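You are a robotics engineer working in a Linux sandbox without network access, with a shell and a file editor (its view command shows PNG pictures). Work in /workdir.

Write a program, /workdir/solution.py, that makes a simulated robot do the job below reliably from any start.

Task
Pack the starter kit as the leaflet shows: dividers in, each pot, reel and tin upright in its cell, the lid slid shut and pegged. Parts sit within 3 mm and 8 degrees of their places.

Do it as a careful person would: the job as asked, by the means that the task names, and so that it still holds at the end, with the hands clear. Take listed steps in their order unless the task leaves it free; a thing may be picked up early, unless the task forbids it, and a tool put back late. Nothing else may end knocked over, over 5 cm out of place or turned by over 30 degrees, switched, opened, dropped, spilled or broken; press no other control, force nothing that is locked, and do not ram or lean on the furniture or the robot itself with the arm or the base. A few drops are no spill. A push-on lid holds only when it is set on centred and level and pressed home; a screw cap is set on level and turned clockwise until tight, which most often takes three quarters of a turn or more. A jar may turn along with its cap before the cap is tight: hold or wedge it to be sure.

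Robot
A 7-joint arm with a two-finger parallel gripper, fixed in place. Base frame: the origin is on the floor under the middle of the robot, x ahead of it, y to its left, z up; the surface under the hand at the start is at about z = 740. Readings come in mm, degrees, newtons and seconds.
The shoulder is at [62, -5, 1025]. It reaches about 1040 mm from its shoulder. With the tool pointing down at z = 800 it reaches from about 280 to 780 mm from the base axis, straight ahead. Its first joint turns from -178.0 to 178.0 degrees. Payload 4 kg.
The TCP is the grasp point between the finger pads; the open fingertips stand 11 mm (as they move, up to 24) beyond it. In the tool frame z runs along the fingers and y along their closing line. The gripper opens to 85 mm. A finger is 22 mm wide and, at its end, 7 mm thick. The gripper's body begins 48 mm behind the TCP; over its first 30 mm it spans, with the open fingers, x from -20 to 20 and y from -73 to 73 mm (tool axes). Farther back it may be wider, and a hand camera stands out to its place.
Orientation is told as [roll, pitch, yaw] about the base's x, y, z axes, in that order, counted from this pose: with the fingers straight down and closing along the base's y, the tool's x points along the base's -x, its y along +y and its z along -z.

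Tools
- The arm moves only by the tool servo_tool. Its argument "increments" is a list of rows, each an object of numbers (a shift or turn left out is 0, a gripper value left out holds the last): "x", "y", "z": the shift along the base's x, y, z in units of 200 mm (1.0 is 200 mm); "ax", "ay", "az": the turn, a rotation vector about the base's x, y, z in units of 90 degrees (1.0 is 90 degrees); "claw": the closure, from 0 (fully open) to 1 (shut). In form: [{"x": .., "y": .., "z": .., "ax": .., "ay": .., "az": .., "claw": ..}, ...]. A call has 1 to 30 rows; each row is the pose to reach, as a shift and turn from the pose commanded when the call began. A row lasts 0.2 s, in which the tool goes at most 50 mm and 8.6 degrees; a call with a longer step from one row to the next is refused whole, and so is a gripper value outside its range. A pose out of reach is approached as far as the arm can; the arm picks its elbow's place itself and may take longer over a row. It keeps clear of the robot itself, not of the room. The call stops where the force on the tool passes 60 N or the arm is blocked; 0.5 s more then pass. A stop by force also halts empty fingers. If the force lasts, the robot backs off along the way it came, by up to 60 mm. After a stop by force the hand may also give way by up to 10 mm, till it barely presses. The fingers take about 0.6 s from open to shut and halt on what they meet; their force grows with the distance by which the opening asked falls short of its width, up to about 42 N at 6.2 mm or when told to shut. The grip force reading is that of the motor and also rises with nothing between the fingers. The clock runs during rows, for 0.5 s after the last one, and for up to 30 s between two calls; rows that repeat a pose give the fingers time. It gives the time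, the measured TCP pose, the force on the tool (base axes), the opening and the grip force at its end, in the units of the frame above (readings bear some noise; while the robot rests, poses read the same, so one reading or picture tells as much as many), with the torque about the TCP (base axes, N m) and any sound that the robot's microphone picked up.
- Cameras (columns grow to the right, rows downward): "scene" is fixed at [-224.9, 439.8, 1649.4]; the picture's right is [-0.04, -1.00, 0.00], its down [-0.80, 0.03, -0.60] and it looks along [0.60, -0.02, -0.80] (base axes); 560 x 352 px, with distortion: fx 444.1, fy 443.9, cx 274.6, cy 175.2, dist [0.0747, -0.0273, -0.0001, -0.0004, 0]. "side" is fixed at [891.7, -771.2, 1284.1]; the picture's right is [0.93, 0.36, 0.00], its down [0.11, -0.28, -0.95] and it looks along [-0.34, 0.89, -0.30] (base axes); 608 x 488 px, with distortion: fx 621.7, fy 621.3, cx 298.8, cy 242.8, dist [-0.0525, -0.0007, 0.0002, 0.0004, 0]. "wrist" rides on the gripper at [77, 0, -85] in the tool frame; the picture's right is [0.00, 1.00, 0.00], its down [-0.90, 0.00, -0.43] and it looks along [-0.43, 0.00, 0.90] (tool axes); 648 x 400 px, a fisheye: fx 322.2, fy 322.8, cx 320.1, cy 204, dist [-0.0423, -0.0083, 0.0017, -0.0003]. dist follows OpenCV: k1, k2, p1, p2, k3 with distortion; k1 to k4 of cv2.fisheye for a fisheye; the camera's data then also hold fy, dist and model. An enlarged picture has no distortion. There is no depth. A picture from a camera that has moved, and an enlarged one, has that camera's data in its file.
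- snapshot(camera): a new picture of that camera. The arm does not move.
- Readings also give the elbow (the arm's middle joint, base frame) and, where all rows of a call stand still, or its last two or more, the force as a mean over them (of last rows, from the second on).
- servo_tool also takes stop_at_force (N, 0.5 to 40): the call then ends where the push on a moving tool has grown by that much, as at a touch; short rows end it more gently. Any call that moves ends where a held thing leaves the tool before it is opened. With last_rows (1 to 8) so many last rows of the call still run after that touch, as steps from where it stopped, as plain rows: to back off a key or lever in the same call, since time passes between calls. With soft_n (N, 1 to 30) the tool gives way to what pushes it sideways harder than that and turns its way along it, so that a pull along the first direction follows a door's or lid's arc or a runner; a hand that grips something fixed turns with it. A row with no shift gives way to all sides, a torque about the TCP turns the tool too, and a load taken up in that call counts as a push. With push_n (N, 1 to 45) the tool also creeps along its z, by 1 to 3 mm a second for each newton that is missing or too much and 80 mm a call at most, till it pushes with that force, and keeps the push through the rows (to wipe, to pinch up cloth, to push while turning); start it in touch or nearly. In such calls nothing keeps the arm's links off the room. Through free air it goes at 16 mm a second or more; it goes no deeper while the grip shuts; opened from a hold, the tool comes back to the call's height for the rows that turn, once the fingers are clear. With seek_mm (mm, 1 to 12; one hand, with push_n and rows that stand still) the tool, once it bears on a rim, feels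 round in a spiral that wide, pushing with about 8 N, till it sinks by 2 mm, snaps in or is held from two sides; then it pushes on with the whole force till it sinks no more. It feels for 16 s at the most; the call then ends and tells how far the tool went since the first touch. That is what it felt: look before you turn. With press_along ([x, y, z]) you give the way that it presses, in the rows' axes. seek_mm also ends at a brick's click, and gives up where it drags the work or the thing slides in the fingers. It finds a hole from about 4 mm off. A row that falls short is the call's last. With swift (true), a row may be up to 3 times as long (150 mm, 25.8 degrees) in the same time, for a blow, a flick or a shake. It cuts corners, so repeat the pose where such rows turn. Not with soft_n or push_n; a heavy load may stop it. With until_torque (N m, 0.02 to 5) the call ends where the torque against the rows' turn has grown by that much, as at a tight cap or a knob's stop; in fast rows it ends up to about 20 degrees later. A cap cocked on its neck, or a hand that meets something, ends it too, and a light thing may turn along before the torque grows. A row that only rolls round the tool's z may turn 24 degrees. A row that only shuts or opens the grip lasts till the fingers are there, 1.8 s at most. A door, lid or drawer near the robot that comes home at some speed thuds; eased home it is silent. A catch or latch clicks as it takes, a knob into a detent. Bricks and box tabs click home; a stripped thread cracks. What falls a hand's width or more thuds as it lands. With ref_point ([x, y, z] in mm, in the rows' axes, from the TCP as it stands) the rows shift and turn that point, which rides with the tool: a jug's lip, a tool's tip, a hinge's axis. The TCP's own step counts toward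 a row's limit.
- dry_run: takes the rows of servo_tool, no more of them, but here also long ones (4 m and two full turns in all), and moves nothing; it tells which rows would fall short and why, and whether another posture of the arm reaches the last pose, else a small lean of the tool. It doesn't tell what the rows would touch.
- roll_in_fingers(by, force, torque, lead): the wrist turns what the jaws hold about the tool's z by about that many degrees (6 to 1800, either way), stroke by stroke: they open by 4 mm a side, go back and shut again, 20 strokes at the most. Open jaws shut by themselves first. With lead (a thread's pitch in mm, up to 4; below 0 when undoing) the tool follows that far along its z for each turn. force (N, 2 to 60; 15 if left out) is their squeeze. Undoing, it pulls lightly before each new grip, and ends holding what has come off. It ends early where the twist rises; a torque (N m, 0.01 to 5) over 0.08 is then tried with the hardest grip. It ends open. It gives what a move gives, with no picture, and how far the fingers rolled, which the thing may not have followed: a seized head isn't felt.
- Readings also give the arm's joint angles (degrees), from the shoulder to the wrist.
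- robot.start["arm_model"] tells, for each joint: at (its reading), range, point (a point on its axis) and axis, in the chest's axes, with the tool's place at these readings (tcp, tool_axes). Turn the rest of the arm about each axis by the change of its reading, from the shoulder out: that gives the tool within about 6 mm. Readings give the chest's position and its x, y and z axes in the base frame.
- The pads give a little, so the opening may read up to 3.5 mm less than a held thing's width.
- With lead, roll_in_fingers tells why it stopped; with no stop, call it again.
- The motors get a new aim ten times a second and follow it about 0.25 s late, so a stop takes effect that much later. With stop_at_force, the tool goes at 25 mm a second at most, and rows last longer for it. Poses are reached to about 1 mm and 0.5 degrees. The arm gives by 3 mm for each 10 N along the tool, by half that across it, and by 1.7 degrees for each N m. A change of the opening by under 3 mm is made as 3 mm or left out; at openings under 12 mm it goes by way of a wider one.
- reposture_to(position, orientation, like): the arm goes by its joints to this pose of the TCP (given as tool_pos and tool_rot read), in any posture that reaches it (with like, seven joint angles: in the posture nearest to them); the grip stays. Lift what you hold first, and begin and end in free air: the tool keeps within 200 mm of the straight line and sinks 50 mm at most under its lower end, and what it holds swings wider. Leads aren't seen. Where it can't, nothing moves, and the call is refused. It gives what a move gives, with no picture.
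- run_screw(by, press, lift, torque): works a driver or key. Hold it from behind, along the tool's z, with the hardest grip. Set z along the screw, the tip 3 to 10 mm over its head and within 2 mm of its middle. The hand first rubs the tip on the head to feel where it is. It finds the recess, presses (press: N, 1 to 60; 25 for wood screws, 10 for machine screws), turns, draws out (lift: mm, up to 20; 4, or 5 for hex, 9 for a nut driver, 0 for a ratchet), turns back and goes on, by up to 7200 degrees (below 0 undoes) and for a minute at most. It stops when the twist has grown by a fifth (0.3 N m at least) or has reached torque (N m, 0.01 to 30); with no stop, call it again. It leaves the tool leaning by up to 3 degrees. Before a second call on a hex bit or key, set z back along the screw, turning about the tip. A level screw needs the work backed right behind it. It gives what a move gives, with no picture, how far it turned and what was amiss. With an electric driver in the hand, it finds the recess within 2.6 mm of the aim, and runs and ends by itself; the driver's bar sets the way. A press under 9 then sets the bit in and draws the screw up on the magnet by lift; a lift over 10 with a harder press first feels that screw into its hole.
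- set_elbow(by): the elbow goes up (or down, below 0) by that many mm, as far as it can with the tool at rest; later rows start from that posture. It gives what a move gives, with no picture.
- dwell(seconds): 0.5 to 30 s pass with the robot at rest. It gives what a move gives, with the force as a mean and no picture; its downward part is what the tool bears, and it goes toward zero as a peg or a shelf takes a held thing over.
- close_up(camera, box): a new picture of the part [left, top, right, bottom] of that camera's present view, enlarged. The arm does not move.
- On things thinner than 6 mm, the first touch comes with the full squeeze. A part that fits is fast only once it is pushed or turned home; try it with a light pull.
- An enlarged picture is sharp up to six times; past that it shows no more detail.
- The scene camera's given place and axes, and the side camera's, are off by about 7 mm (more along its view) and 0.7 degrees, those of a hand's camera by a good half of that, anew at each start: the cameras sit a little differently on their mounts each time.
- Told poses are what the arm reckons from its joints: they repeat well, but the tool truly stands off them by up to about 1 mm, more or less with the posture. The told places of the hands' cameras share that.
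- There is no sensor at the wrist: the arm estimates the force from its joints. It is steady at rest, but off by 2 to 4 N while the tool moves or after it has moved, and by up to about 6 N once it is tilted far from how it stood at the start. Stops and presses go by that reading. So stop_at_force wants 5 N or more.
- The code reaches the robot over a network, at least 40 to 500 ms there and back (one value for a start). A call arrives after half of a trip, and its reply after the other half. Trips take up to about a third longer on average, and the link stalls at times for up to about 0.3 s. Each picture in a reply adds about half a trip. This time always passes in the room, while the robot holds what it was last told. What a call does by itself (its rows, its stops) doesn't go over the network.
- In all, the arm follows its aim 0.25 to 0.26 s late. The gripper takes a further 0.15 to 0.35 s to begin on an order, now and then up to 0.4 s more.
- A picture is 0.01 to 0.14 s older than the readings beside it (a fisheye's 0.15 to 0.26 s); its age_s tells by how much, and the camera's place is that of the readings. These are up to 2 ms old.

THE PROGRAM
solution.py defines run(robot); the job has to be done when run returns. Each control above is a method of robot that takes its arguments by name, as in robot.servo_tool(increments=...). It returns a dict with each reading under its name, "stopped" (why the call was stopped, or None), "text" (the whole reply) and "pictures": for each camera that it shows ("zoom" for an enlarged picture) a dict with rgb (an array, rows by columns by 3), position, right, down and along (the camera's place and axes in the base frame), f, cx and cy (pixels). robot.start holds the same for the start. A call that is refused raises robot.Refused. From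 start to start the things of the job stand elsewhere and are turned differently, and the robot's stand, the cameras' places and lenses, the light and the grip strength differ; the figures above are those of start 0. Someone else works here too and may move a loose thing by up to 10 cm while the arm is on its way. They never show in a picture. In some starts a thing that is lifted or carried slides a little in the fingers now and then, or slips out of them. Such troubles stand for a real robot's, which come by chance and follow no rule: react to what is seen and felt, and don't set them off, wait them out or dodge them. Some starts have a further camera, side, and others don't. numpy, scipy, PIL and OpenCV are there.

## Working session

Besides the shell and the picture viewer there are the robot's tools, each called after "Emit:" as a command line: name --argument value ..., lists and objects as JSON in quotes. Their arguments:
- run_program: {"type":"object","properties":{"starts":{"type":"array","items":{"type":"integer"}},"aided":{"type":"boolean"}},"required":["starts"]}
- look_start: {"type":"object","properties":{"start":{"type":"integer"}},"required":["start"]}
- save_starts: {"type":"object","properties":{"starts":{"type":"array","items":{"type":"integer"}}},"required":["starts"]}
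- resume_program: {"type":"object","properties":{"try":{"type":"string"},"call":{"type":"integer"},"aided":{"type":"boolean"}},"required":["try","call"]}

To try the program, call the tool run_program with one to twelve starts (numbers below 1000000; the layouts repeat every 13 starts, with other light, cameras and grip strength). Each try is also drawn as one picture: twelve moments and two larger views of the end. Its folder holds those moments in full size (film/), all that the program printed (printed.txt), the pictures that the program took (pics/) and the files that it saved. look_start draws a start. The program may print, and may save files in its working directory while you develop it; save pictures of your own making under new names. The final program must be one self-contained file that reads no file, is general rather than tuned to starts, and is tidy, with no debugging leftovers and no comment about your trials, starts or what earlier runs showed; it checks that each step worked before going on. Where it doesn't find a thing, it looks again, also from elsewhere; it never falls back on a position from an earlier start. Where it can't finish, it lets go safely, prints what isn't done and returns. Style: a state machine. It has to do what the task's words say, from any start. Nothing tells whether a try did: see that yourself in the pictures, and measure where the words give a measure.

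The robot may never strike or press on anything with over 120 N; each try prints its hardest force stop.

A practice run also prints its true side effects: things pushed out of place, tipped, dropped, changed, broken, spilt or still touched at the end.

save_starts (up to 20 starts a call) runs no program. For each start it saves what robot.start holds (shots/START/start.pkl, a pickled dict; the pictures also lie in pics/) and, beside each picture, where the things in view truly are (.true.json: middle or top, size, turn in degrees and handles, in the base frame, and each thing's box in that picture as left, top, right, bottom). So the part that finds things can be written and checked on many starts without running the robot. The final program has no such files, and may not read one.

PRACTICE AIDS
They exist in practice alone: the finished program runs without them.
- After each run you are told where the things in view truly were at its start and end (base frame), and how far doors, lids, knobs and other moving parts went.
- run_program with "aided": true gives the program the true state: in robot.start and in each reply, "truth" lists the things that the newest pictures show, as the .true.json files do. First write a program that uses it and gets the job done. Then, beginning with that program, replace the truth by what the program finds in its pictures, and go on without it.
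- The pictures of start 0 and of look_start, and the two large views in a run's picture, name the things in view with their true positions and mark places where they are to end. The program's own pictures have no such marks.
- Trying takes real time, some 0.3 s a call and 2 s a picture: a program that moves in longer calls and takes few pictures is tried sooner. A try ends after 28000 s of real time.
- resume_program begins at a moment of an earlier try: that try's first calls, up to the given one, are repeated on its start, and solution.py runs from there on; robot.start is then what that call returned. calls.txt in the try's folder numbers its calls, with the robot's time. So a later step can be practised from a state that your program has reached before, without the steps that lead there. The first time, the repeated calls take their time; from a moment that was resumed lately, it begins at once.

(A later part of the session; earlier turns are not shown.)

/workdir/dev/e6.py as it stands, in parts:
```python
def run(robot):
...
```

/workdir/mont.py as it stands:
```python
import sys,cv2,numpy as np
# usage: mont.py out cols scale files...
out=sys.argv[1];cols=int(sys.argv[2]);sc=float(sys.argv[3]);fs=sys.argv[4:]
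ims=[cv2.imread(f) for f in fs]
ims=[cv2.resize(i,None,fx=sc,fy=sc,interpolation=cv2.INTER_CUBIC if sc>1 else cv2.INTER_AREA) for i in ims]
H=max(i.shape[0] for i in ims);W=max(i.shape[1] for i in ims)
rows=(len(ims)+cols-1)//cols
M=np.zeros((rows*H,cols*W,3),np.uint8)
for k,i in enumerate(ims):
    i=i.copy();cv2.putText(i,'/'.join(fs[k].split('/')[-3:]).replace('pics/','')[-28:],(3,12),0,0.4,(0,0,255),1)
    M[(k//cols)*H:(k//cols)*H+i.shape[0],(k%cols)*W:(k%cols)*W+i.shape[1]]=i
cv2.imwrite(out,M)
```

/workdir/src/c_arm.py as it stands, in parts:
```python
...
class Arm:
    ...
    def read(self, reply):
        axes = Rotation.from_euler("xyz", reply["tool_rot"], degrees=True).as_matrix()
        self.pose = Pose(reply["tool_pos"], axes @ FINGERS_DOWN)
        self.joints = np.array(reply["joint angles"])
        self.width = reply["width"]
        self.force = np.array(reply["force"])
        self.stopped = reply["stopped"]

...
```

Emit:
run_program --starts '[26,27,28,29,30,31,32,33,34,35,36,38]' --aided true

```text
start 26: the program ran to its end; ended at 62 s after 32 calls; force stops 0; side effects: none; picture: runs/009_start26/film.png
truly, at the start (base frame, mm): kit box middle [493.0, 476.0, 771.0], turned 50.0 degrees; long divider middle [594.0, 287.0, 759.0], turned -54.0 degrees; short divider middle [507.0, 223.0, 759.0], turned -54.0 degrees; short divider middle [536.0, 244.0, 759.0], turned -54.0 degrees; short divider middle [565.0, 265.0, 759.0], turned -54.0 degrees; red bead pot middle [437.0, 582.0, 760.0], turned -34.0 degrees; yellow bead pot middle [194.0, 477.0, 760.0], turned -61.0 degrees; green bead pot middle [260.0, 786.0, 760.0], turned -126.0 degrees; purple bead pot middle [348.0, 519.0, 760.0], turned 90.0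 degrees; pink bead pot middle [209.0, 629.0, 760.0], turned -156.0 degrees; white thread reel middle [279.0, 449.0, 760.0], turned 38.0 degrees; blue thread reel middle [311.0, 610.0, 760.0], turned -22.0 degrees; clasp tin middle [254.0, 692.0, 759.0], turned -173.0 degrees; sliding lid middle [745.0, 323.0, 752.0], turned -46.0 degrees; locking peg middle [308.0, 411.0, 756.0], turned -111.0 degrees; peg block middle [410.0, 325.0, 751.0], turned -45.0 degrees
truly, at the end (base frame, mm): kit box middle [493.0, 476.0, 771.0], turned 50.0 degrees; long divider middle [594.0, 287.0, 759.0], turned -54.0 degrees; short divider middle [507.0, 223.0, 759.0], turned -54.0 degrees; short divider middle [536.0, 244.0, 759.0], turned -54.0 degrees; short divider middle [565.0, 265.0, 759.0], turned -54.0 degrees; red bead pot middle [437.0, 582.0, 760.0], turned -34.0 degrees; yellow bead pot middle [194.0, 477.0, 760.0], turned -61.0 degrees; green bead pot middle [260.0, 786.0, 760.0], turned -126.0 degrees; purple bead pot middle [348.0, 519.0, 760.0], turned 90.0 degrees; pink bead pot middle [209.0, 629.0, 760.0], turned -156.0 degrees; white thread reel middle [279.0, 449.0, 760.0], turned 38.0 degrees; blue thread reel middle [311.0, 610.0, 760.0], turned -22.0 degrees; clasp tin middle [254.0, 692.0, 759.0], turned -173.0 degrees; sliding lid middle [745.0, 323.0, 752.0], turned -46.0 degrees; locking peg middle [308.0, 411.0, 756.0], turned -111.0 degrees; peg block middle [410.0, 325.0, 751.0], turned -45.0 degrees

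start 27: the program ran to its end; ended at 68 s after 34 calls; force stops 0; side effects: none; picture: runs/009_start27/film.png
truly, at the start (base frame, mm): kit box middle [596.0, 362.0, 771.0], turned -14.0 degrees; long divider middle [744.0, 141.0, 759.0], turned -51.0 degrees; short divider middle [660.0, 73.0, 759.0], turned -51.0 degrees; short divider middle [688.0, 96.0, 759.0], turned -51.0 degrees; short divider middle [716.0, 118.0, 759.0], turned -51.0 degrees; red bead pot middle [263.0, 672.0, 760.0], turned 154.0 degrees; yellow bead pot middle [368.0, 322.0, 760.0], turned -42.0 degrees; green bead pot middle [469.0, 486.0, 760.0], turned 157.0 degrees; purple bead pot middle [396.0, 589.0, 760.0], turned -107.0 degrees; pink bead pot middle [273.0, 470.0, 760.0], turned -94.0 degrees; white thread reel middle [361.0, 764.0, 760.0], turned 138.0 degrees; blue thread reel middle [325.0, 514.0, 760.0], turned 68.0 degrees; clasp tin middle [409.0, 456.0, 759.0], turned -117.0 degrees; sliding lid middle [917.0, 192.0, 752.0], turned 165.0 degrees; locking peg middle [776.0, 10.0, 756.0], turned 116.0 degrees; peg block middle [516.0, 219.0, 751.0], turned -45.0 degrees
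truly, at the end (base frame, mm): kit box middle [596.0, 362.0, 771.0], turned -14.0 degrees; long divider middle [744.0, 141.0, 759.0], turned -51.0 degrees; short divider middle [660.0, 73.0, 759.0], turned -51.0 degrees; short divider middle [688.0, 96.0, 759.0], turned -51.0 degrees; short divider middle [716.0, 118.0, 759.0], turned -51.0 degrees; red bead pot middle [263.0, 672.0, 760.0], turned 154.0 degrees; yellow bead pot middle [368.0, 322.0, 760.0], turned -42.0 degrees; green bead pot middle [469.0, 486.0, 760.0], turned 157.0 degrees; purple bead pot middle [396.0, 589.0, 760.0], turned -107.0 degrees; pink bead pot middle [273.0, 470.0, 760.0], turned -94.0 degrees; white thread reel middle [361.0, 764.0, 760.0], turned 138.0 degrees; blue thread reel middle [325.0, 514.0, 760.0], turned 68.0 degrees; clasp tin middle [409.0, 456.0, 759.0], turned -117.0 degrees; sliding lid middle [917.0, 192.0, 752.0], turned 165.0 degrees; locking peg middle [776.0, 10.0, 756.0], turned 116.0 degrees; peg block middle [516.0, 219.0, 751.0], turned -45.0 degrees

start 28: the program ran to its end; ended at 68 s after 34 calls; force stops 0; side effects: none; picture: runs/009_start28/film.png
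truly, at the start (base frame, mm): kit box middle [504.0, 472.0, 771.0], turned -52.0 degrees; long divider middle [711.0, 220.0, 759.0], turned -48.0 degrees; short divider middle [630.0, 148.0, 759.0], turned -48.0 degrees; short divider middle [657.0, 172.0, 759.0], turned -48.0 degrees; short divider middle [684.0, 196.0, 759.0], turned -48.0 degrees; red bead pot middle [446.0, 715.0, 760.0], turned 54.0 degrees; yellow bead pot middle [299.0, 469.0, 760.0], turned -113.0 degrees; green bead pot middle [512.0, 682.0, 760.0], turned 170.0 degrees; purple bead pot middle [369.0, 406.0, 760.0], turned 104.0 degrees; pink bead pot middle [206.0, 655.0, 760.0], turned -150.0 degrees; white thread reel middle [253.0, 577.0, 760.0], turned 140.0 degrees; blue thread reel middle [311.0, 758.0, 760.0], turned -70.0 degrees; clasp tin middle [314.0, 607.0, 759.0], turned 30.0 degrees; sliding lid middle [799.0, 337.0, 752.0], turned 137.0 degrees; locking peg middle [568.0, 328.0, 756.0], turned -136.0 degrees; peg block middle [481.0, 325.0, 751.0], turned -45.0 degrees
truly, at the end (base frame, mm): kit box middle [504.0, 472.0, 771.0], turned -52.0 degrees; long divider middle [711.0, 220.0, 759.0], turned -48.0 degrees; short divider middle [630.0, 148.0, 759.0], turned -48.0 degrees; short divider middle [657.0, 172.0, 759.0], turned -48.0 degrees; short divider middle [684.0, 196.0, 759.0], turned -48.0 degrees; red bead pot middle [446.0, 715.0, 760.0], turned 54.0 degrees; yellow bead pot middle [299.0, 469.0, 760.0], turned -113.0 degrees; green bead pot middle [512.0, 682.0, 760.0], turned 170.0 degrees; purple bead pot middle [369.0, 406.0, 760.0], turned 104.0 degrees; pink bead pot middle [206.0, 655.0, 760.0], turned -150.0 degrees; white thread reel middle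 [253.0, 577.0, 760.0], turned 140.0 degrees; blue thread reel middle [311.0, 758.0, 760.0], turned -70.0 degrees; clasp tin middle [314.0, 607.0, 759.0], turned 30.0 degrees; sliding lid middle [799.0, 337.0, 752.0], turned 137.0 degrees; locking peg middle [568.0, 328.0, 756.0], turned -136.0 degrees; peg block middle [481.0, 325.0, 751.0], turned -45.0 degrees

start 29: the program ran to its end; ended at 69 s after 36 calls; force stops 0; side effects: none; picture: runs/009_start29/film.png
truly, at the start (base frame, mm): kit box middle [437.0, 300.0, 771.0], turned 135.0 degrees; long divider middle [586.0, 110.0, 759.0], turned -73.0 degrees; short divider middle [482.0, 79.0, 759.0], turned -73.0 degrees; short divider middle [517.0, 89.0, 759.0], turned -73.0 degrees; short divider middle [551.0, 100.0, 759.0], turned -73.0 degrees; red bead pot middle [142.0, 395.0, 760.0], turned -45.0 degrees; yellow bead pot middle [598.0, 385.0, 760.0], turned 55.0 degrees; green bead pot middle [97.0, 622.0, 760.0], turned 61.0 degrees; purple bead pot middle [264.0, 490.0, 760.0], turned -39.0 degrees; pink bead pot middle [223.0, 401.0, 760.0], turned 128.0 degrees; white thread reel middle [290.0, 554.0, 760.0], turned -20.0 degrees; blue thread reel middle [455.0, 520.0, 760.0], turned 49.0 degrees; clasp tin middle [257.0, 325.0, 759.0], turned 48.0 degrees; sliding lid middle [784.0, 154.0, 752.0], turned 125.0 degrees; locking peg middle [646.0, 325.0, 756.0], turned -54.0 degrees; peg block middle [410.0, 184.0, 751.0], turned -45.0 degrees
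truly, at the end (base frame, mm): kit box middle [437.0, 300.0, 771.0], turned 135.0 degrees; long divider middle [586.0, 110.0, 759.0], turned -73.0 degrees; short divider middle [482.0, 79.0, 759.0], turned -73.0 degrees; short divider middle [517.0, 89.0, 759.0], turned -73.0 degrees; short divider middle [551.0, 100.0, 759.0], turned -73.0 degrees; red bead pot middle [142.0, 395.0, 760.0], turned -45.0 degrees; yellow bead pot middle [598.0, 385.0, 760.0], turned 55.0 degrees; green bead pot middle [97.0, 622.0, 760.0], turned 61.0 degrees; purple bead pot middle [264.0, 490.0, 760.0], turned -39.0 degrees; pink bead pot middle [223.0, 401.0, 760.0], turned 128.0 degrees; white thread reel middle [290.0, 554.0, 760.0], turned -20.0 degrees; blue thread reel middle [455.0, 520.0, 760.0], turned 49.0 degrees; clasp tin middle [257.0, 325.0, 759.0], turned 48.0 degrees; sliding lid middle [784.0, 154.0, 752.0], turned 125.0 degrees; locking peg middle [646.0, 325.0, 756.0], turned -54.0 degrees

start 30: the program ran to its end; ended at 67 s after 34 calls; force stops 0; side effects: none; picture: runs/009_start30/film.png
truly, at the start (base frame, mm): kit box middle [503.0, 519.0, 771.0], turned -51.0 degrees; long divider middle [617.0, 284.0, 759.0], turned -54.0 degrees; short divider middle [530.0, 220.0, 759.0], turned -54.0 degrees; short divider middle [559.0, 242.0, 759.0], turned -54.0 degrees; short divider middle [588.0, 263.0, 759.0], turned -54.0 degrees; red bead pot middle [277.0, 612.0, 760.0], turned 44.0 degrees; yellow bead pot middle [449.0, 400.0, 760.0], turned 140.0 degrees; green bead pot middle [163.0, 616.0, 760.0], turned -176.0 degrees; purple bead pot middle [247.0, 850.0, 760.0], turned -100.0 degrees; pink bead pot middle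 [312.0, 659.0, 760.0], turned 148.0 degrees; white thread reel middle [246.0, 745.0, 760.0], turned -119.0 degrees; blue thread reel middle [400.0, 714.0, 760.0], turned 97.0 degrees; clasp tin middle [318.0, 395.0, 759.0], turned 166.0 degrees; sliding lid middle [720.0, 351.0, 752.0], turned 138.0 degrees; locking peg middle [269.0, 514.0, 756.0], turned -16.0 degrees; divider rack middle [574.0, 252.0, 746.0], turned -54.0 degrees
truly, at the end (base frame, mm): kit box middle [503.0, 519.0, 771.0], turned -51.0 degrees; long divider middle [617.0, 284.0, 759.0], turned -54.0 degrees; short divider middle [530.0, 220.0, 759.0], turned -54.0 degrees; short divider middle [559.0, 242.0, 759.0], turned -54.0 degrees; short divider middle [588.0, 263.0, 759.0], turned -54.0 degrees; red bead pot middle [277.0, 612.0, 760.0], turned 44.0 degrees; yellow bead pot middle [449.0, 400.0, 760.0], turned 140.0 degrees; green bead pot middle [163.0, 616.0, 760.0], turned -176.0 degrees; purple bead pot middle [247.0, 850.0, 760.0], turned -100.0 degrees; pink bead pot middle [312.0, 659.0, 760.0], turned 148.0 degrees; white thread reel middle [246.0, 745.0, 760.0], turned -119.0 degrees; blue thread reel middle [400.0, 714.0, 760.0], turned 97.0 degrees; clasp tin middle [318.0, 395.0, 759.0], turned 166.0 degrees; sliding lid middle [720.0, 351.0, 752.0], turned 138.0 degrees; locking peg middle [269.0, 514.0, 756.0], turned -16.0 degrees; peg block middle [375.0, 361.0, 751.0], turned -45.0 degrees

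start 31: the program ran to its end; ended at 74 s after 34 calls; force stops 0; side effects: none; picture: runs/009_start31/film.png
truly, at the start (base frame, mm): kit box middle [463.0, 376.0, 771.0], turned -44.0 degrees; long divider middle [655.0, 149.0, 759.0], turned -27.0 degrees; short divider middle [606.0, 52.0, 759.0], turned -27.0 degrees; short divider middle [623.0, 84.0, 759.0], turned -27.0 degrees; short divider middle [639.0, 116.0, 759.0], turned -27.0 degrees; red bead pot middle [354.0, 317.0, 760.0], turned 62.0 degrees; yellow bead pot middle [93.0, 534.0, 760.0], turned -5.0 degrees; green bead pot middle [162.0, 573.0, 760.0], turned 152.0 degrees; purple bead pot middle [527.0, 487.0, 760.0], turned -47.0 degrees; pink bead pot middle [227.0, 445.0, 760.0], turned 23.0 degrees; white thread reel middle [248.0, 537.0, 760.0], turned 37.0 degrees; blue thread reel middle [397.0, 638.0, 760.0], turned -27.0 degrees; clasp tin middle [490.0, 556.0, 759.0], turned -12.0 degrees; sliding lid middle [799.0, 229.0, 752.0], turned -44.0 degrees; locking peg middle [583.0, 482.0, 756.0], turned -159.0 degrees; peg block middle [445.0, 219.0, 751.0], turned -45.0 degrees
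truly, at the end (base frame, mm): kit box middle [412.0, 406.0, 771.0], turned -45.0 degrees; long divider middle [655.0, 149.0, 759.0], turned -27.0 degrees; short divider middle [606.0, 52.0, 759.0], turned -27.0 degrees; short divider middle [623.0, 84.0, 759.0], turned -27.0 degrees; short divider middle [639.0, 116.0, 759.0], turned -27.0 degrees; red bead pot middle [354.0, 317.0, 760.0], turned 62.0 degrees; yellow bead pot middle [93.0, 534.0, 760.0], turned -5.0 degrees; green bead pot middle [162.0, 573.0, 760.0], turned 152.0 degrees; purple bead pot middle [527.0, 487.0, 760.0], turned -47.0 degrees; pink bead pot middle [227.0, 445.0, 760.0], turned 23.0 degrees; white thread reel middle [248.0, 537.0, 760.0], turned 37.0 degrees; blue thread reel middle [397.0, 638.0, 760.0], turned -27.0 degrees; clasp tin middle [490.0, 556.0, 759.0], turned -12.0 degrees; sliding lid middle [799.0, 229.0, 752.0], turned -44.0 degrees; locking peg middle [583.0, 482.0, 756.0], turned -159.0 degrees

start 32: the program ran to its end; ended at 75 s after 36 calls; force stops 0; side effects: none; picture: runs/009_start32/film.png
truly, at the start (base frame, mm): kit box middle [462.0, 365.0, 771.0], turned 129.0 degrees; long divider middle [653.0, 177.0, 759.0], turned -42.0 degrees; short divider middle [580.0, 97.0, 759.0], turned -42.0 degrees; short divider middle [604.0, 123.0, 759.0], turned -42.0 degrees; short divider middle [628.0, 150.0, 759.0], turned -42.0 degrees; red bead pot middle [283.0, 652.0, 760.0], turned -124.0 degrees; yellow bead pot middle [345.0, 606.0, 760.0], turned 116.0 degrees; green bead pot middle [240.0, 421.0, 760.0], turned 21.0 degrees; purple bead pot middle [247.0, 548.0, 760.0], turned 87.0 degrees; pink bead pot middle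 [596.0, 389.0, 760.0], turned 63.0 degrees; white thread reel middle [166.0, 659.0, 760.0], turned 31.0 degrees; blue thread reel middle [307.0, 326.0, 760.0], turned 159.0 degrees; clasp tin middle [195.0, 489.0, 759.0], turned 86.0 degrees; sliding lid middle [770.0, 227.0, 752.0], turned -50.0 degrees; locking peg middle [397.0, 528.0, 756.0], turned 80.0 degrees; divider rack middle [616.0, 137.0, 746.0], turned -42.0 degrees
truly, at the end (base frame, mm): kit box middle [462.0, 365.0, 771.0], turned 129.0 degrees; long divider middle [653.0, 177.0, 759.0], turned -42.0 degrees; short divider middle [580.0, 97.0, 759.0], turned -42.0 degrees; short divider middle [604.0, 123.0, 759.0], turned -42.0 degrees; short divider middle [628.0, 150.0, 759.0], turned -42.0 degrees; red bead pot middle [283.0, 652.0, 760.0], turned -124.0 degrees; yellow bead pot middle [345.0, 606.0, 760.0], turned 116.0 degrees; green bead pot middle [240.0, 421.0, 760.0], turned 21.0 degrees; purple bead pot middle [247.0, 548.0, 760.0], turned 87.0 degrees; pink bead pot middle [596.0, 389.0, 760.0], turned 63.0 degrees; white thread reel middle [166.0, 659.0, 760.0], turned 31.0 degrees; blue thread reel middle [307.0, 326.0, 760.0], turned 159.0 degrees; clasp tin middle [195.0, 489.0, 759.0], turned 86.0 degrees; sliding lid middle [770.0, 227.0, 752.0], turned -50.0 degrees; locking peg middle [397.0, 528.0, 756.0], turned 80.0 degrees; peg block middle [410.0, 255.0, 751.0], turned -45.0 degrees

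start 33: the program ran to its end; ended at 69 s after 36 calls; force stops 0; side effects: none; picture: runs/009_start33/film.png
truly, at the start (base frame, mm): kit box middle [416.0, 370.0, 771.0], turned -45.0 degrees; long divider middle [632.0, 110.0, 759.0], turned -47.0 degrees; short divider middle [553.0, 37.0, 759.0], turned -47.0 degrees; short divider middle [579.0, 61.0, 759.0], turned -47.0 degrees; short divider middle [605.0, 86.0, 759.0], turned -47.0 degrees; red bead pot middle [284.0, 310.0, 760.0], turned 7.0 degrees; yellow bead pot middle [117.0, 648.0, 760.0], turned 10.0 degrees; green bead pot middle [160.0, 592.0, 760.0], turned -143.0 degrees; purple bead pot middle [266.0, 747.0, 760.0], turned -42.0 degrees; pink bead pot middle [327.0, 527.0, 760.0], turned -132.0 degrees; white thread reel middle [256.0, 493.0, 760.0], turned -98.0 degrees; blue thread reel middle [437.0, 518.0, 760.0], turned -11.0 degrees; clasp tin middle [207.0, 383.0, 759.0], turned -115.0 degrees; sliding lid middle [854.0, 237.0, 752.0], turned 98.0 degrees; locking peg middle [502.0, 175.0, 756.0], turned 75.0 degrees; peg block middle [375.0, 219.0, 751.0], turned -45.0 degrees
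truly, at the end (base frame, mm): kit box middle [416.0, 370.0, 771.0], turned -45.0 degrees; long divider middle [632.0, 110.0, 759.0], turned -47.0 degrees; short divider middle [553.0, 37.0, 759.0], turned -47.0 degrees; short divider middle [579.0, 61.0, 759.0], turned -47.0 degrees; short divider middle [605.0, 86.0, 759.0], turned -47.0 degrees; red bead pot middle [284.0, 310.0, 760.0], turned 7.0 degrees; yellow bead pot middle [117.0, 648.0, 760.0], turned 10.0 degrees; green bead pot middle [160.0, 592.0, 760.0], turned -143.0 degrees; purple bead pot middle [266.0, 747.0, 760.0], turned -42.0 degrees; pink bead pot middle [327.0, 527.0, 760.0], turned -132.0 degrees; white thread reel middle [256.0, 493.0, 760.0], turned -98.0 degrees; blue thread reel middle [437.0, 518.0, 760.0], turned -11.0 degrees; clasp tin middle [207.0, 383.0, 759.0], turned -115.0 degrees; sliding lid middle [854.0, 237.0, 752.0], turned 98.0 degrees; locking peg middle [502.0, 175.0, 756.0], turned 75.0 degrees; peg block middle [375.0, 219.0, 751.0], turned -45.0 degrees

start 34: the program ran to its end; ended at 72 s after 34 calls; force stops 0; side effects: none; picture: runs/009_start34/film.png
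truly, at the start (base frame, mm): kit box middle [423.0, 307.0, 771.0], turned 45.0 degrees; long divider middle [704.0, 77.0, 759.0], turned -30.0 degrees; short divider middle [650.0, -16.0, 759.0], turned -30.0 degrees; short divider middle [668.0, 15.0, 759.0], turned -30.0 degrees; short divider middle [686.0, 46.0, 759.0], turned -30.0 degrees; red bead pot middle [464.0, 587.0, 760.0], turned -116.0 degrees; yellow bead pot middle [392.0, 566.0, 760.0], turned -140.0 degrees; green bead pot middle [477.0, 683.0, 760.0], turned -41.0 degrees; purple bead pot middle [567.0, 508.0, 760.0], turned -1.0 degrees; pink bead pot middle [595.0, 282.0, 760.0], turned 22.0 degrees; white thread reel middle [258.0, 521.0, 760.0], turned -145.0 degrees; blue thread reel middle [414.0, 473.0, 760.0], turned -39.0 degrees; clasp tin middle [503.0, 486.0, 759.0], turned -46.0 degrees; sliding lid middle [872.0, 141.0, 752.0], turned -48.0 degrees; locking peg middle [521.0, 112.0, 756.0], turned -114.0 degrees; peg block middle [481.0, 184.0, 751.0], turned -45.0 degrees
truly, at the end (base frame, mm): kit box middle [423.0, 307.0, 771.0], turned 45.0 degrees; long divider middle [704.0, 77.0, 759.0], turned -30.0 degrees; short divider middle [650.0, -16.0, 759.0], turned -30.0 degrees; short divider middle [668.0, 15.0, 759.0], turned -30.0 degrees; short divider middle [686.0, 46.0, 759.0], turned -30.0 degrees; red bead pot middle [464.0, 587.0, 760.0], turned -116.0 degrees; yellow bead pot middle [392.0, 566.0, 760.0], turned -140.0 degrees; green bead pot middle [477.0, 683.0, 760.0], turned -41.0 degrees; purple bead pot middle [567.0, 508.0, 760.0], turned -1.0 degrees; pink bead pot middle [595.0, 282.0, 760.0], turned 22.0 degrees; white thread reel middle [258.0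, 521.0, 760.0], turned -145.0 degrees; blue thread reel middle [414.0, 473.0, 760.0], turned -39.0 degrees; clasp tin middle [503.0, 486.0, 759.0], turned -46.0 degrees; sliding lid middle [872.0, 141.0, 752.0], turned -48.0 degrees; locking peg middle [521.0, 112.0, 756.0], turned -114.0 degrees; peg block middle [481.0, 184.0, 751.0], turned -45.0 degrees

start 35: the program ran to its end; ended at 72 s after 33 calls; force stops 0; side effects: none; picture: runs/009_start35/film.png
truly, at the start (base frame, mm): kit box middle [419.0, 424.0, 771.0], turned 43.0 degrees; long divider middle [744.0, 128.0, 759.0], turned -51.0 degrees; short divider middle [659.0, 60.0, 759.0], turned -51.0 degrees; short divider middle [687.0, 83.0, 759.0], turned -51.0 degrees; short divider middle [715.0, 105.0, 759.0], turned -51.0 degrees; red bead pot middle [305.0, 472.0, 760.0], turned 108.0 degrees; yellow bead pot middle [353.0, 640.0, 760.0], turned 83.0 degrees; green bead pot middle [224.0, 500.0, 760.0], turned -19.0 degrees; purple bead pot middle [329.0, 568.0, 760.0], turned 175.0 degrees; pink bead pot middle [222.0, 586.0, 760.0], turned 48.0 degrees; white thread reel middle [258.0, 692.0, 760.0], turned 52.0 degrees; blue thread reel middle [495.0, 587.0, 760.0], turned -157.0 degrees; clasp tin middle [443.0, 658.0, 759.0], turned -167.0 degrees; sliding lid middle [756.0, 282.0, 752.0], turned -40.0 degrees; locking peg middle [571.0, 219.0, 756.0], turned -65.0 degrees; peg block middle [481.0, 255.0, 751.0], turned -45.0 degrees
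truly, at the end (base frame, mm): kit box middle [419.0, 424.0, 771.0], turned 43.0 degrees; long divider middle [744.0, 128.0, 759.0], turned -51.0 degrees; short divider middle [659.0, 60.0, 759.0], turned -51.0 degrees; short divider middle [687.0, 83.0, 759.0], turned -51.0 degrees; short divider middle [715.0, 105.0, 759.0], turned -51.0 degrees; red bead pot middle [305.0, 472.0, 760.0], turned 108.0 degrees; yellow bead pot middle [353.0, 640.0, 760.0], turned 83.0 degrees; green bead pot middle [224.0, 500.0, 760.0], turned -19.0 degrees; purple bead pot middle [329.0, 568.0, 760.0], turned 175.0 degrees; pink bead pot middle [222.0, 586.0, 760.0], turned 48.0 degrees; white thread reel middle [258.0, 692.0, 760.0], turned 52.0 degrees; blue thread reel middle [495.0, 587.0, 760.0], turned -157.0 degrees; clasp tin middle [443.0, 658.0, 759.0], turned -167.0 degrees; sliding lid middle [756.0, 282.0, 752.0], turned -40.0 degrees; locking peg middle [571.0, 219.0, 756.0], turned -65.0 degrees; peg block middle [481.0, 255.0, 751.0], turned -45.0 degrees

start 36: the program ran to its end; ended at 74 s after 36 calls; force stops 0; side effects: none; picture: runs/009_start36/film.png
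truly, at the start (base frame, mm): kit box middle [616.0, 183.0, 771.0], turned 113.0 degrees; long divider middle [728.0, -95.0, 759.0], turned -47.0 degrees; short divider middle [650.0, -169.0, 759.0], turned -47.0 degrees; short divider middle [676.0, -145.0, 759.0], turned -47.0 degrees; short divider middle [702.0, -120.0, 759.0], turned -47.0 degrees; red bead pot middle [420.0, 87.0, 760.0], turned -164.0 degrees; yellow bead pot middle [277.0, 359.0, 760.0], turned -117.0 degrees; green bead pot middle [388.0, 351.0, 760.0], turned -148.0 degrees; purple bead pot middle [473.0, 353.0, 760.0], turned 45.0 degrees; pink bead pot middle [360.0, 289.0, 760.0], turned -68.0 degrees; white thread reel middle [295.0, 231.0, 760.0], turned 101.0 degrees; blue thread reel middle [600.0, 547.0, 760.0], turned -28.0 degrees; clasp tin middle [546.0, 477.0, 759.0], turned 62.0 degrees; sliding lid middle [827.0, -40.0, 752.0], turned -40.0 degrees; locking peg middle [605.0, -24.0, 756.0], turned -147.0 degrees
truly, at the end (base frame, mm): kit box middle [616.0, 183.0, 771.0], turned 113.0 degrees; long divider middle [728.0, -95.0, 759.0], turned -47.0 degrees; short divider middle [650.0, -169.0, 759.0], turned -47.0 degrees; short divider middle [676.0, -145.0, 759.0], turned -47.0 degrees; short divider middle [702.0, -120.0, 759.0], turned -47.0 degrees; red bead pot middle [420.0, 87.0, 760.0], turned -164.0 degrees; yellow bead pot middle [277.0, 359.0, 760.0], turned -117.0 degrees; green bead pot middle [388.0, 351.0, 760.0], turned -148.0 degrees; purple bead pot middle [473.0, 353.0, 760.0], turned 45.0 degrees; pink bead pot middle [360.0, 289.0, 760.0], turned -68.0 degrees; white thread reel middle [295.0, 231.0, 760.0], turned 101.0 degrees; blue thread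 reel middle [600.0, 547.0, 760.0], turned -28.0 degrees; clasp tin middle [546.0, 477.0, 759.0], turned 62.0 degrees; sliding lid middle [827.0, -40.0, 752.0], turned -40.0 degrees; locking peg middle [605.0, -24.0, 756.0], turned -147.0 degrees; peg block middle [516.0, 7.0, 751.0], turned -45.0 degrees

start 38: the program ran to its end; ended at 65 s after 34 calls; force stops 0; side effects: none; picture: runs/009_start38/film.png
truly, at the start (base frame, mm): kit box middle [538.0, 285.0, 771.0], turned -40.0 degrees; long divider middle [729.0, 52.0, 759.0], turned -25.0 degrees; short divider middle [683.0, -46.0, 759.0], turned -25.0 degrees; short divider middle [698.0, -13.0, 759.0], turned -25.0 degrees; short divider middle [714.0, 20.0, 759.0], turned -25.0 degrees; red bead pot middle [314.0, 398.0, 760.0], turned 126.0 degrees; yellow bead pot middle [470.0, 586.0, 760.0], turned -48.0 degrees; green bead pot middle [315.0, 503.0, 760.0], turned 169.0 degrees; purple bead pot middle [414.0, 540.0, 760.0], turned -106.0 degrees; pink bead pot middle [480.0, 665.0, 760.0], turned 71.0 degrees; white thread reel middle [549.0, 512.0, 760.0], turned -75.0 degrees; blue thread reel middle [374.0, 451.0, 760.0], turned -78.0 degrees; clasp tin middle [307.0, 301.0, 759.0], turned 126.0 degrees; sliding lid middle [954.0, 156.0, 752.0], turned 149.0 degrees; locking peg middle [571.0, 451.0, 756.0], turned 141.0 degrees; peg block middle [516.0, 148.0, 751.0], turned -45.0 degrees
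truly, at the end (base frame, mm): kit box middle [538.0, 285.0, 771.0], turned -40.0 degrees; long divider middle [729.0, 52.0, 759.0], turned -25.0 degrees; short divider middle [683.0, -46.0, 759.0], turned -25.0 degrees; short divider middle [698.0, -13.0, 759.0], turned -25.0 degrees; short divider middle [714.0, 20.0, 759.0], turned -25.0 degrees; red bead pot middle [314.0, 398.0, 760.0], turned 126.0 degrees; yellow bead pot middle [470.0, 586.0, 760.0], turned -48.0 degrees; green bead pot middle [315.0, 503.0, 760.0], turned 169.0 degrees; purple bead pot middle [414.0, 540.0, 760.0], turned -106.0 degrees; pink bead pot middle [480.0, 665.0, 760.0], turned 71.0 degrees; white thread reel middle [549.0, 512.0, 760.0], turned -75.0 degrees; blue thread reel middle [374.0, 451.0, 760.0], turned -78.0 degrees; clasp tin middle [307.0, 301.0, 759.0], turned 126.0 degrees; sliding lid middle [954.0, 156.0, 752.0], turned 149.0 degrees; locking peg middle [571.0, 451.0, 756.0], turned 141.0 degrees; peg block middle [516.0, 148.0, 751.0], turned -45.0 degrees
```

```bash
cd /workdir && cat > dev/load.py <<'E'
import pickle,glob,cv2,numpy as np
np.set_printoptions(suppress=True,precision=2,linewidth=200)
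def load(run):
    M=pickle.load(open(f'{run}/pics.pkl','rb'))
    fs=[f for f in sorted(glob.glob(f'{run}/pics/*.png'),key=lambda f:int(f.split('/')[-1].split('_')[0])) if not f.split('/')[-1].startswith('000')]
    assert len(fs)>=len(M),(len(fs),len(M))
    for m,f in zip(M,fs): m['file']=f
    return M
def rgb(m): return cv2.imread(m['file'])[:,:,::-1].copy()
E
python - <<'E'
exec(open('/workdir/dev/load.py').read())
import subprocess
runs=sorted(glob.glob('runs/009_*'))
fs=[[m['file'] for m in load(r) if m['tag']=='survey'][1] for r in runs]
subprocess.run(['python','mont.py','v/m.png','3','1']+fs)
fs=[[m['file'] for m in load(r) if m['tag']=='leaflet'][1] for r in runs]
subprocess.run(['python','mont.py','v/m2.png','4','0.75']+fs)
E
cat runs/009_start31/log.txt
```

```text
[2 8s] [11.6 17.8 -7.4 84.3  2.9 58.  -2. ] [-0.3 -0.2 -0.2]
[4 11s] [ 34.2  19.2 -21.3  83.6   9.9  59.   -7.7] [-0.1  0.   0. ]
[6 14s] [ 58.6  20.5 -32.4  83.8  15.2  59.1 -11.8] [-0.5  0.1  0.1]
```

View /workdir/v/m.png

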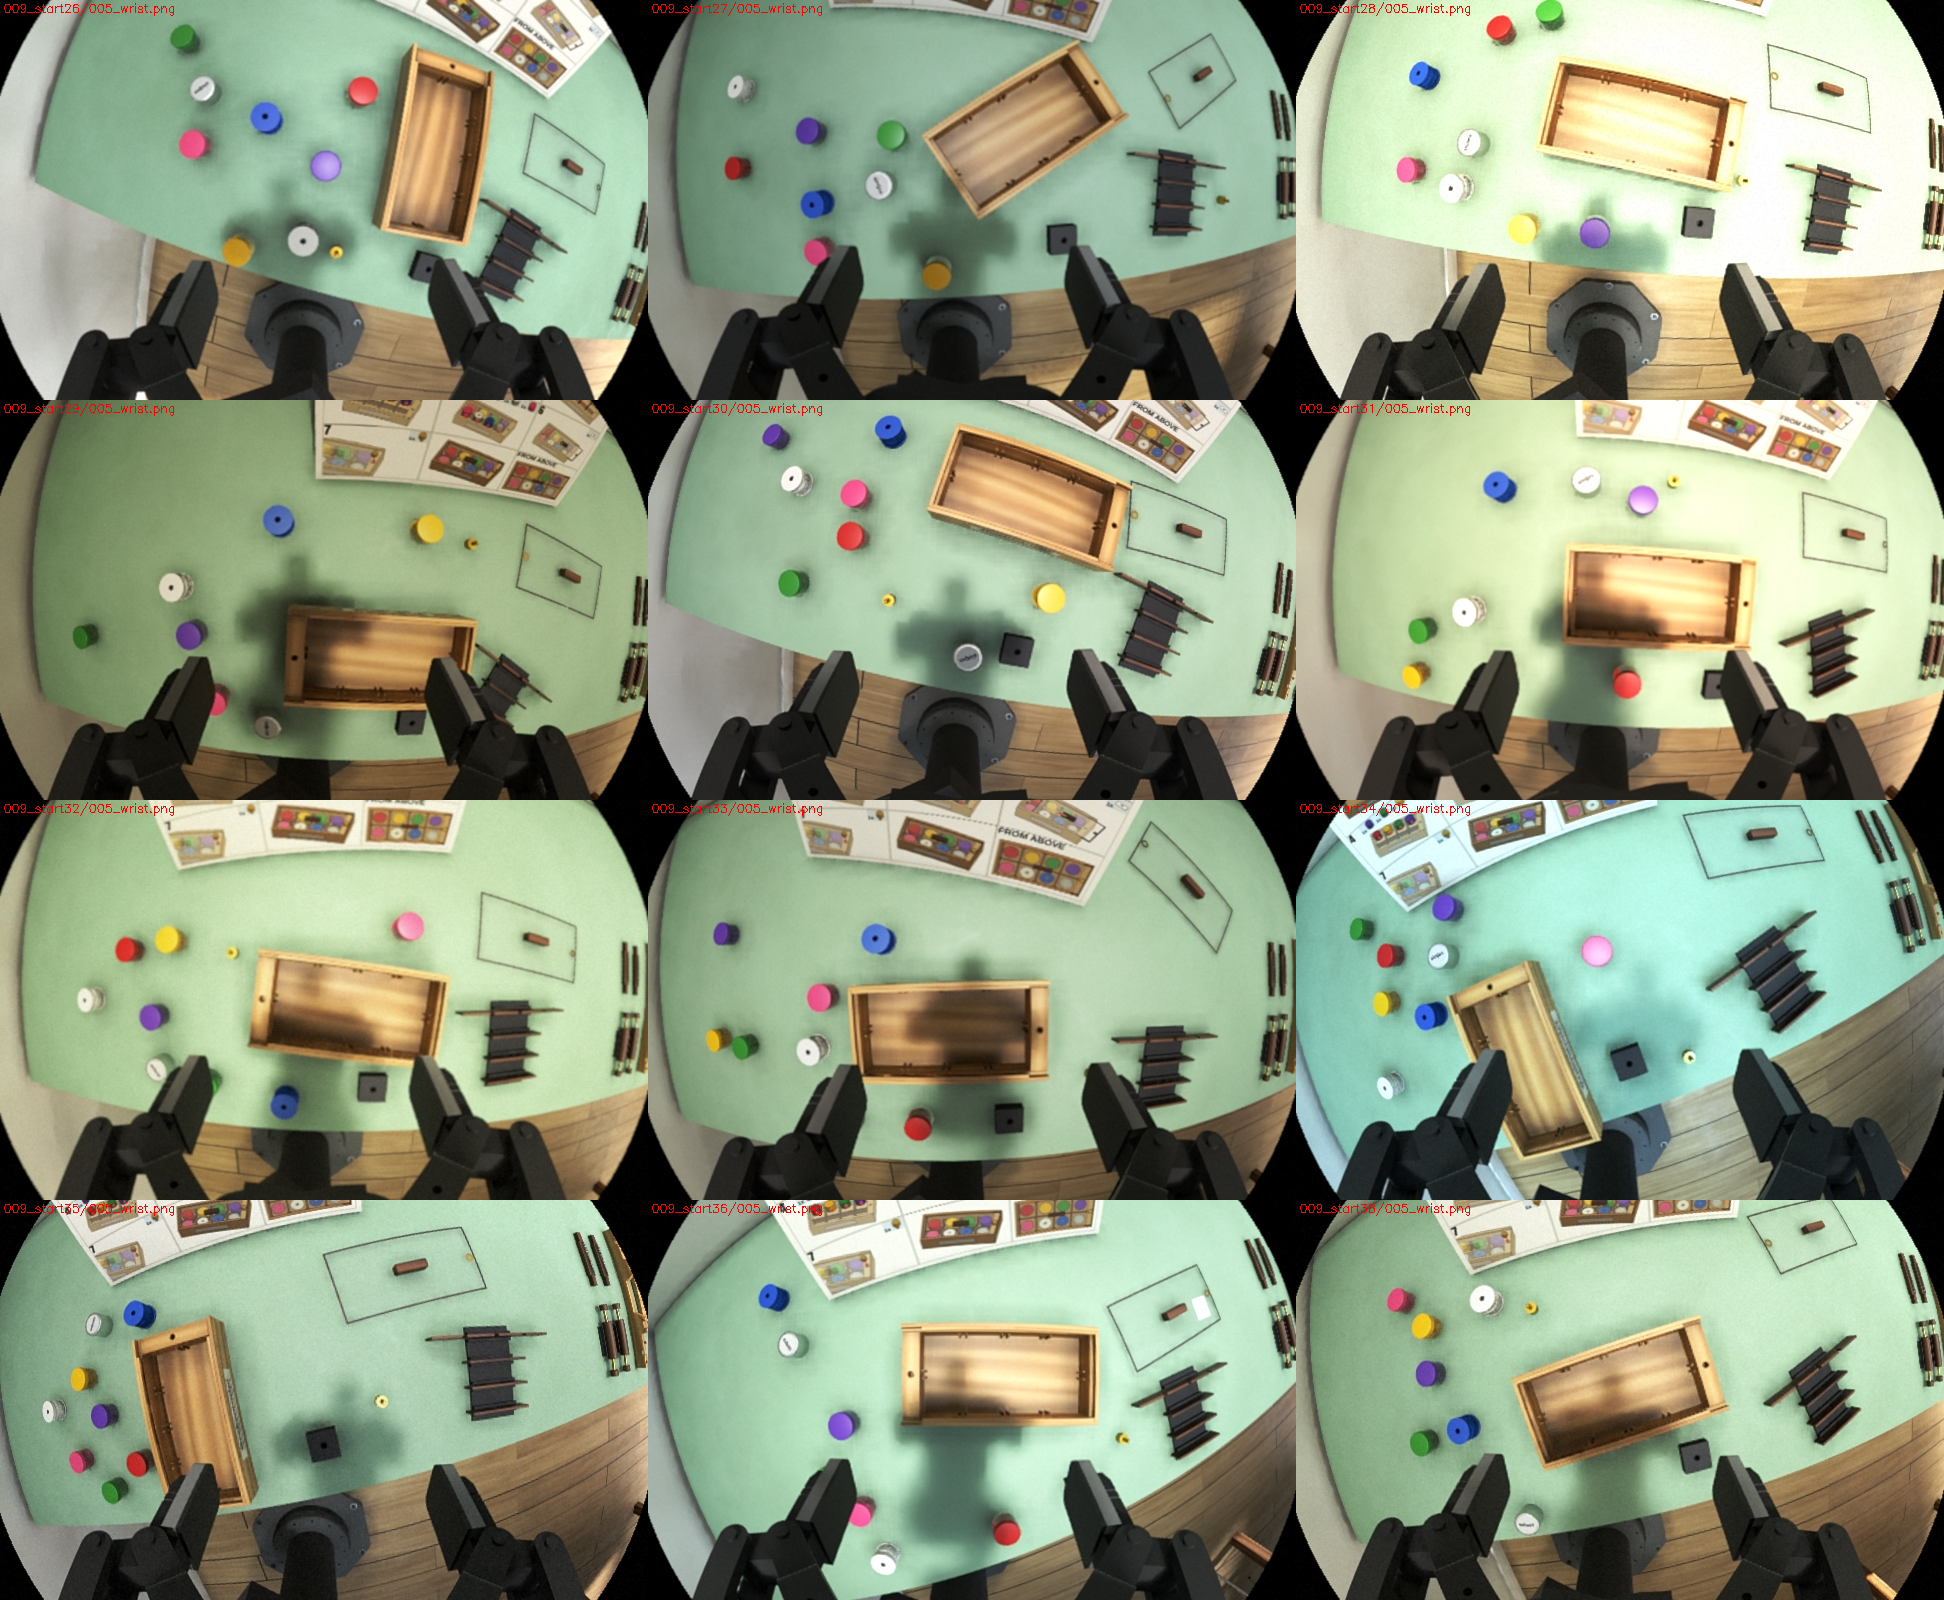

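View /workdir/v/m2.png

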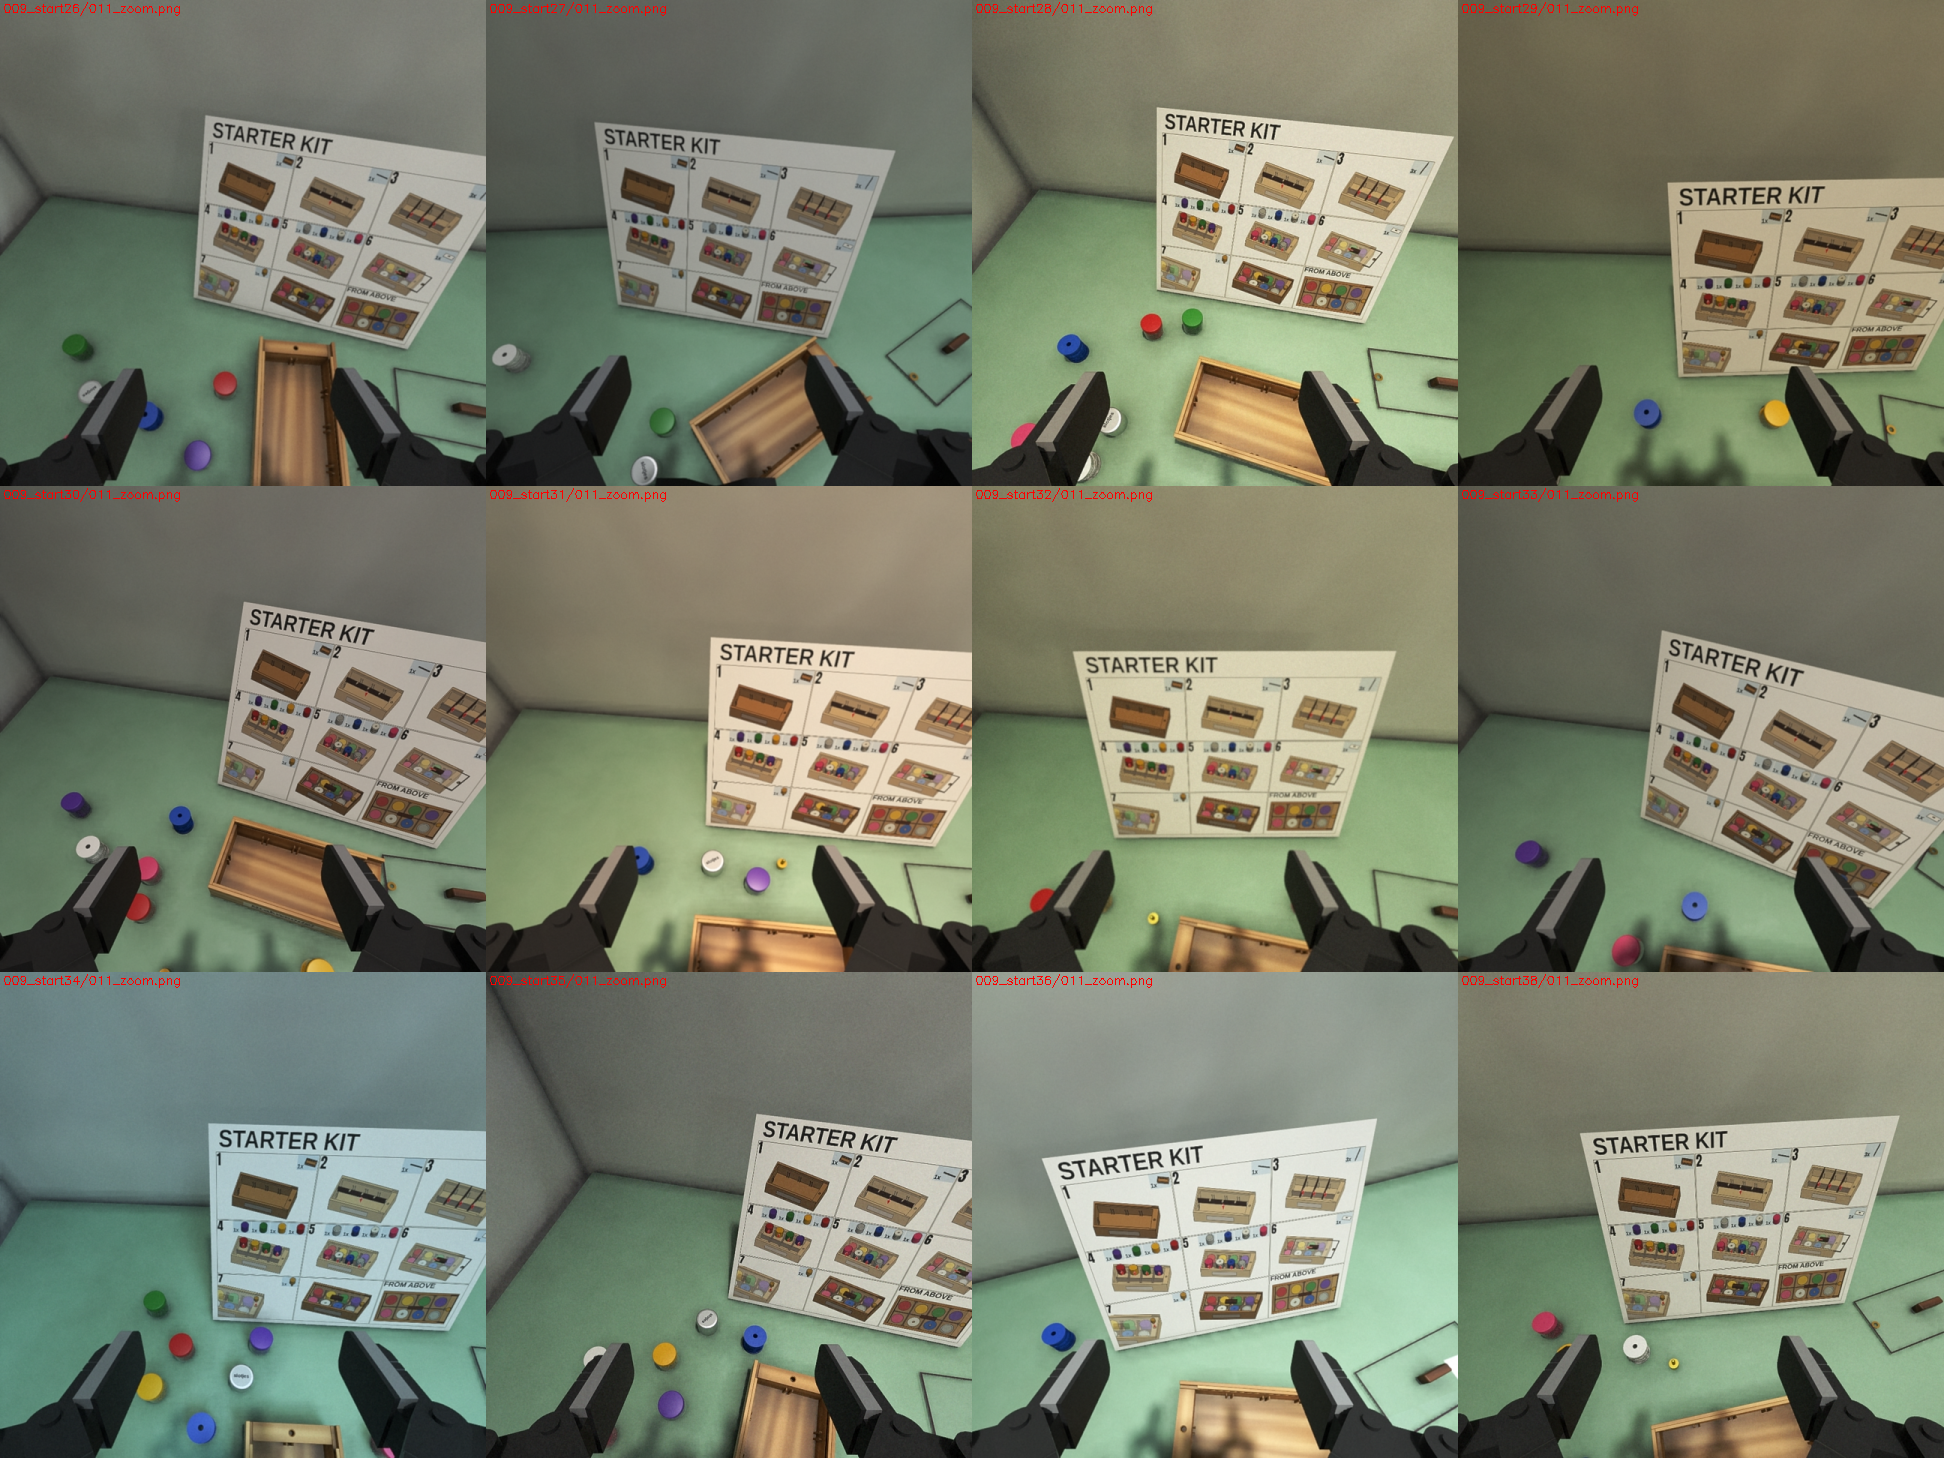

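```bash
cd /workdir && python - <<'E'
exec(open('/workdir/dev/load.py').read())
import subprocess
fs=[]
for r in ['runs/009_start28']:
    M=load(r); fs+=[m['file'] for m in M if m['tag']=='leaflet']+[m['file'] for m in M if m['tag'] in('box',)][::2]+[m['file'] for m in M if m['tag'] in('rack','short divider','long divider','lid','peg','tin','white')]
subprocess.run(['python','mont.py','v/m.png','4','0.6']+fs)
E
```

```text
(no output)
```

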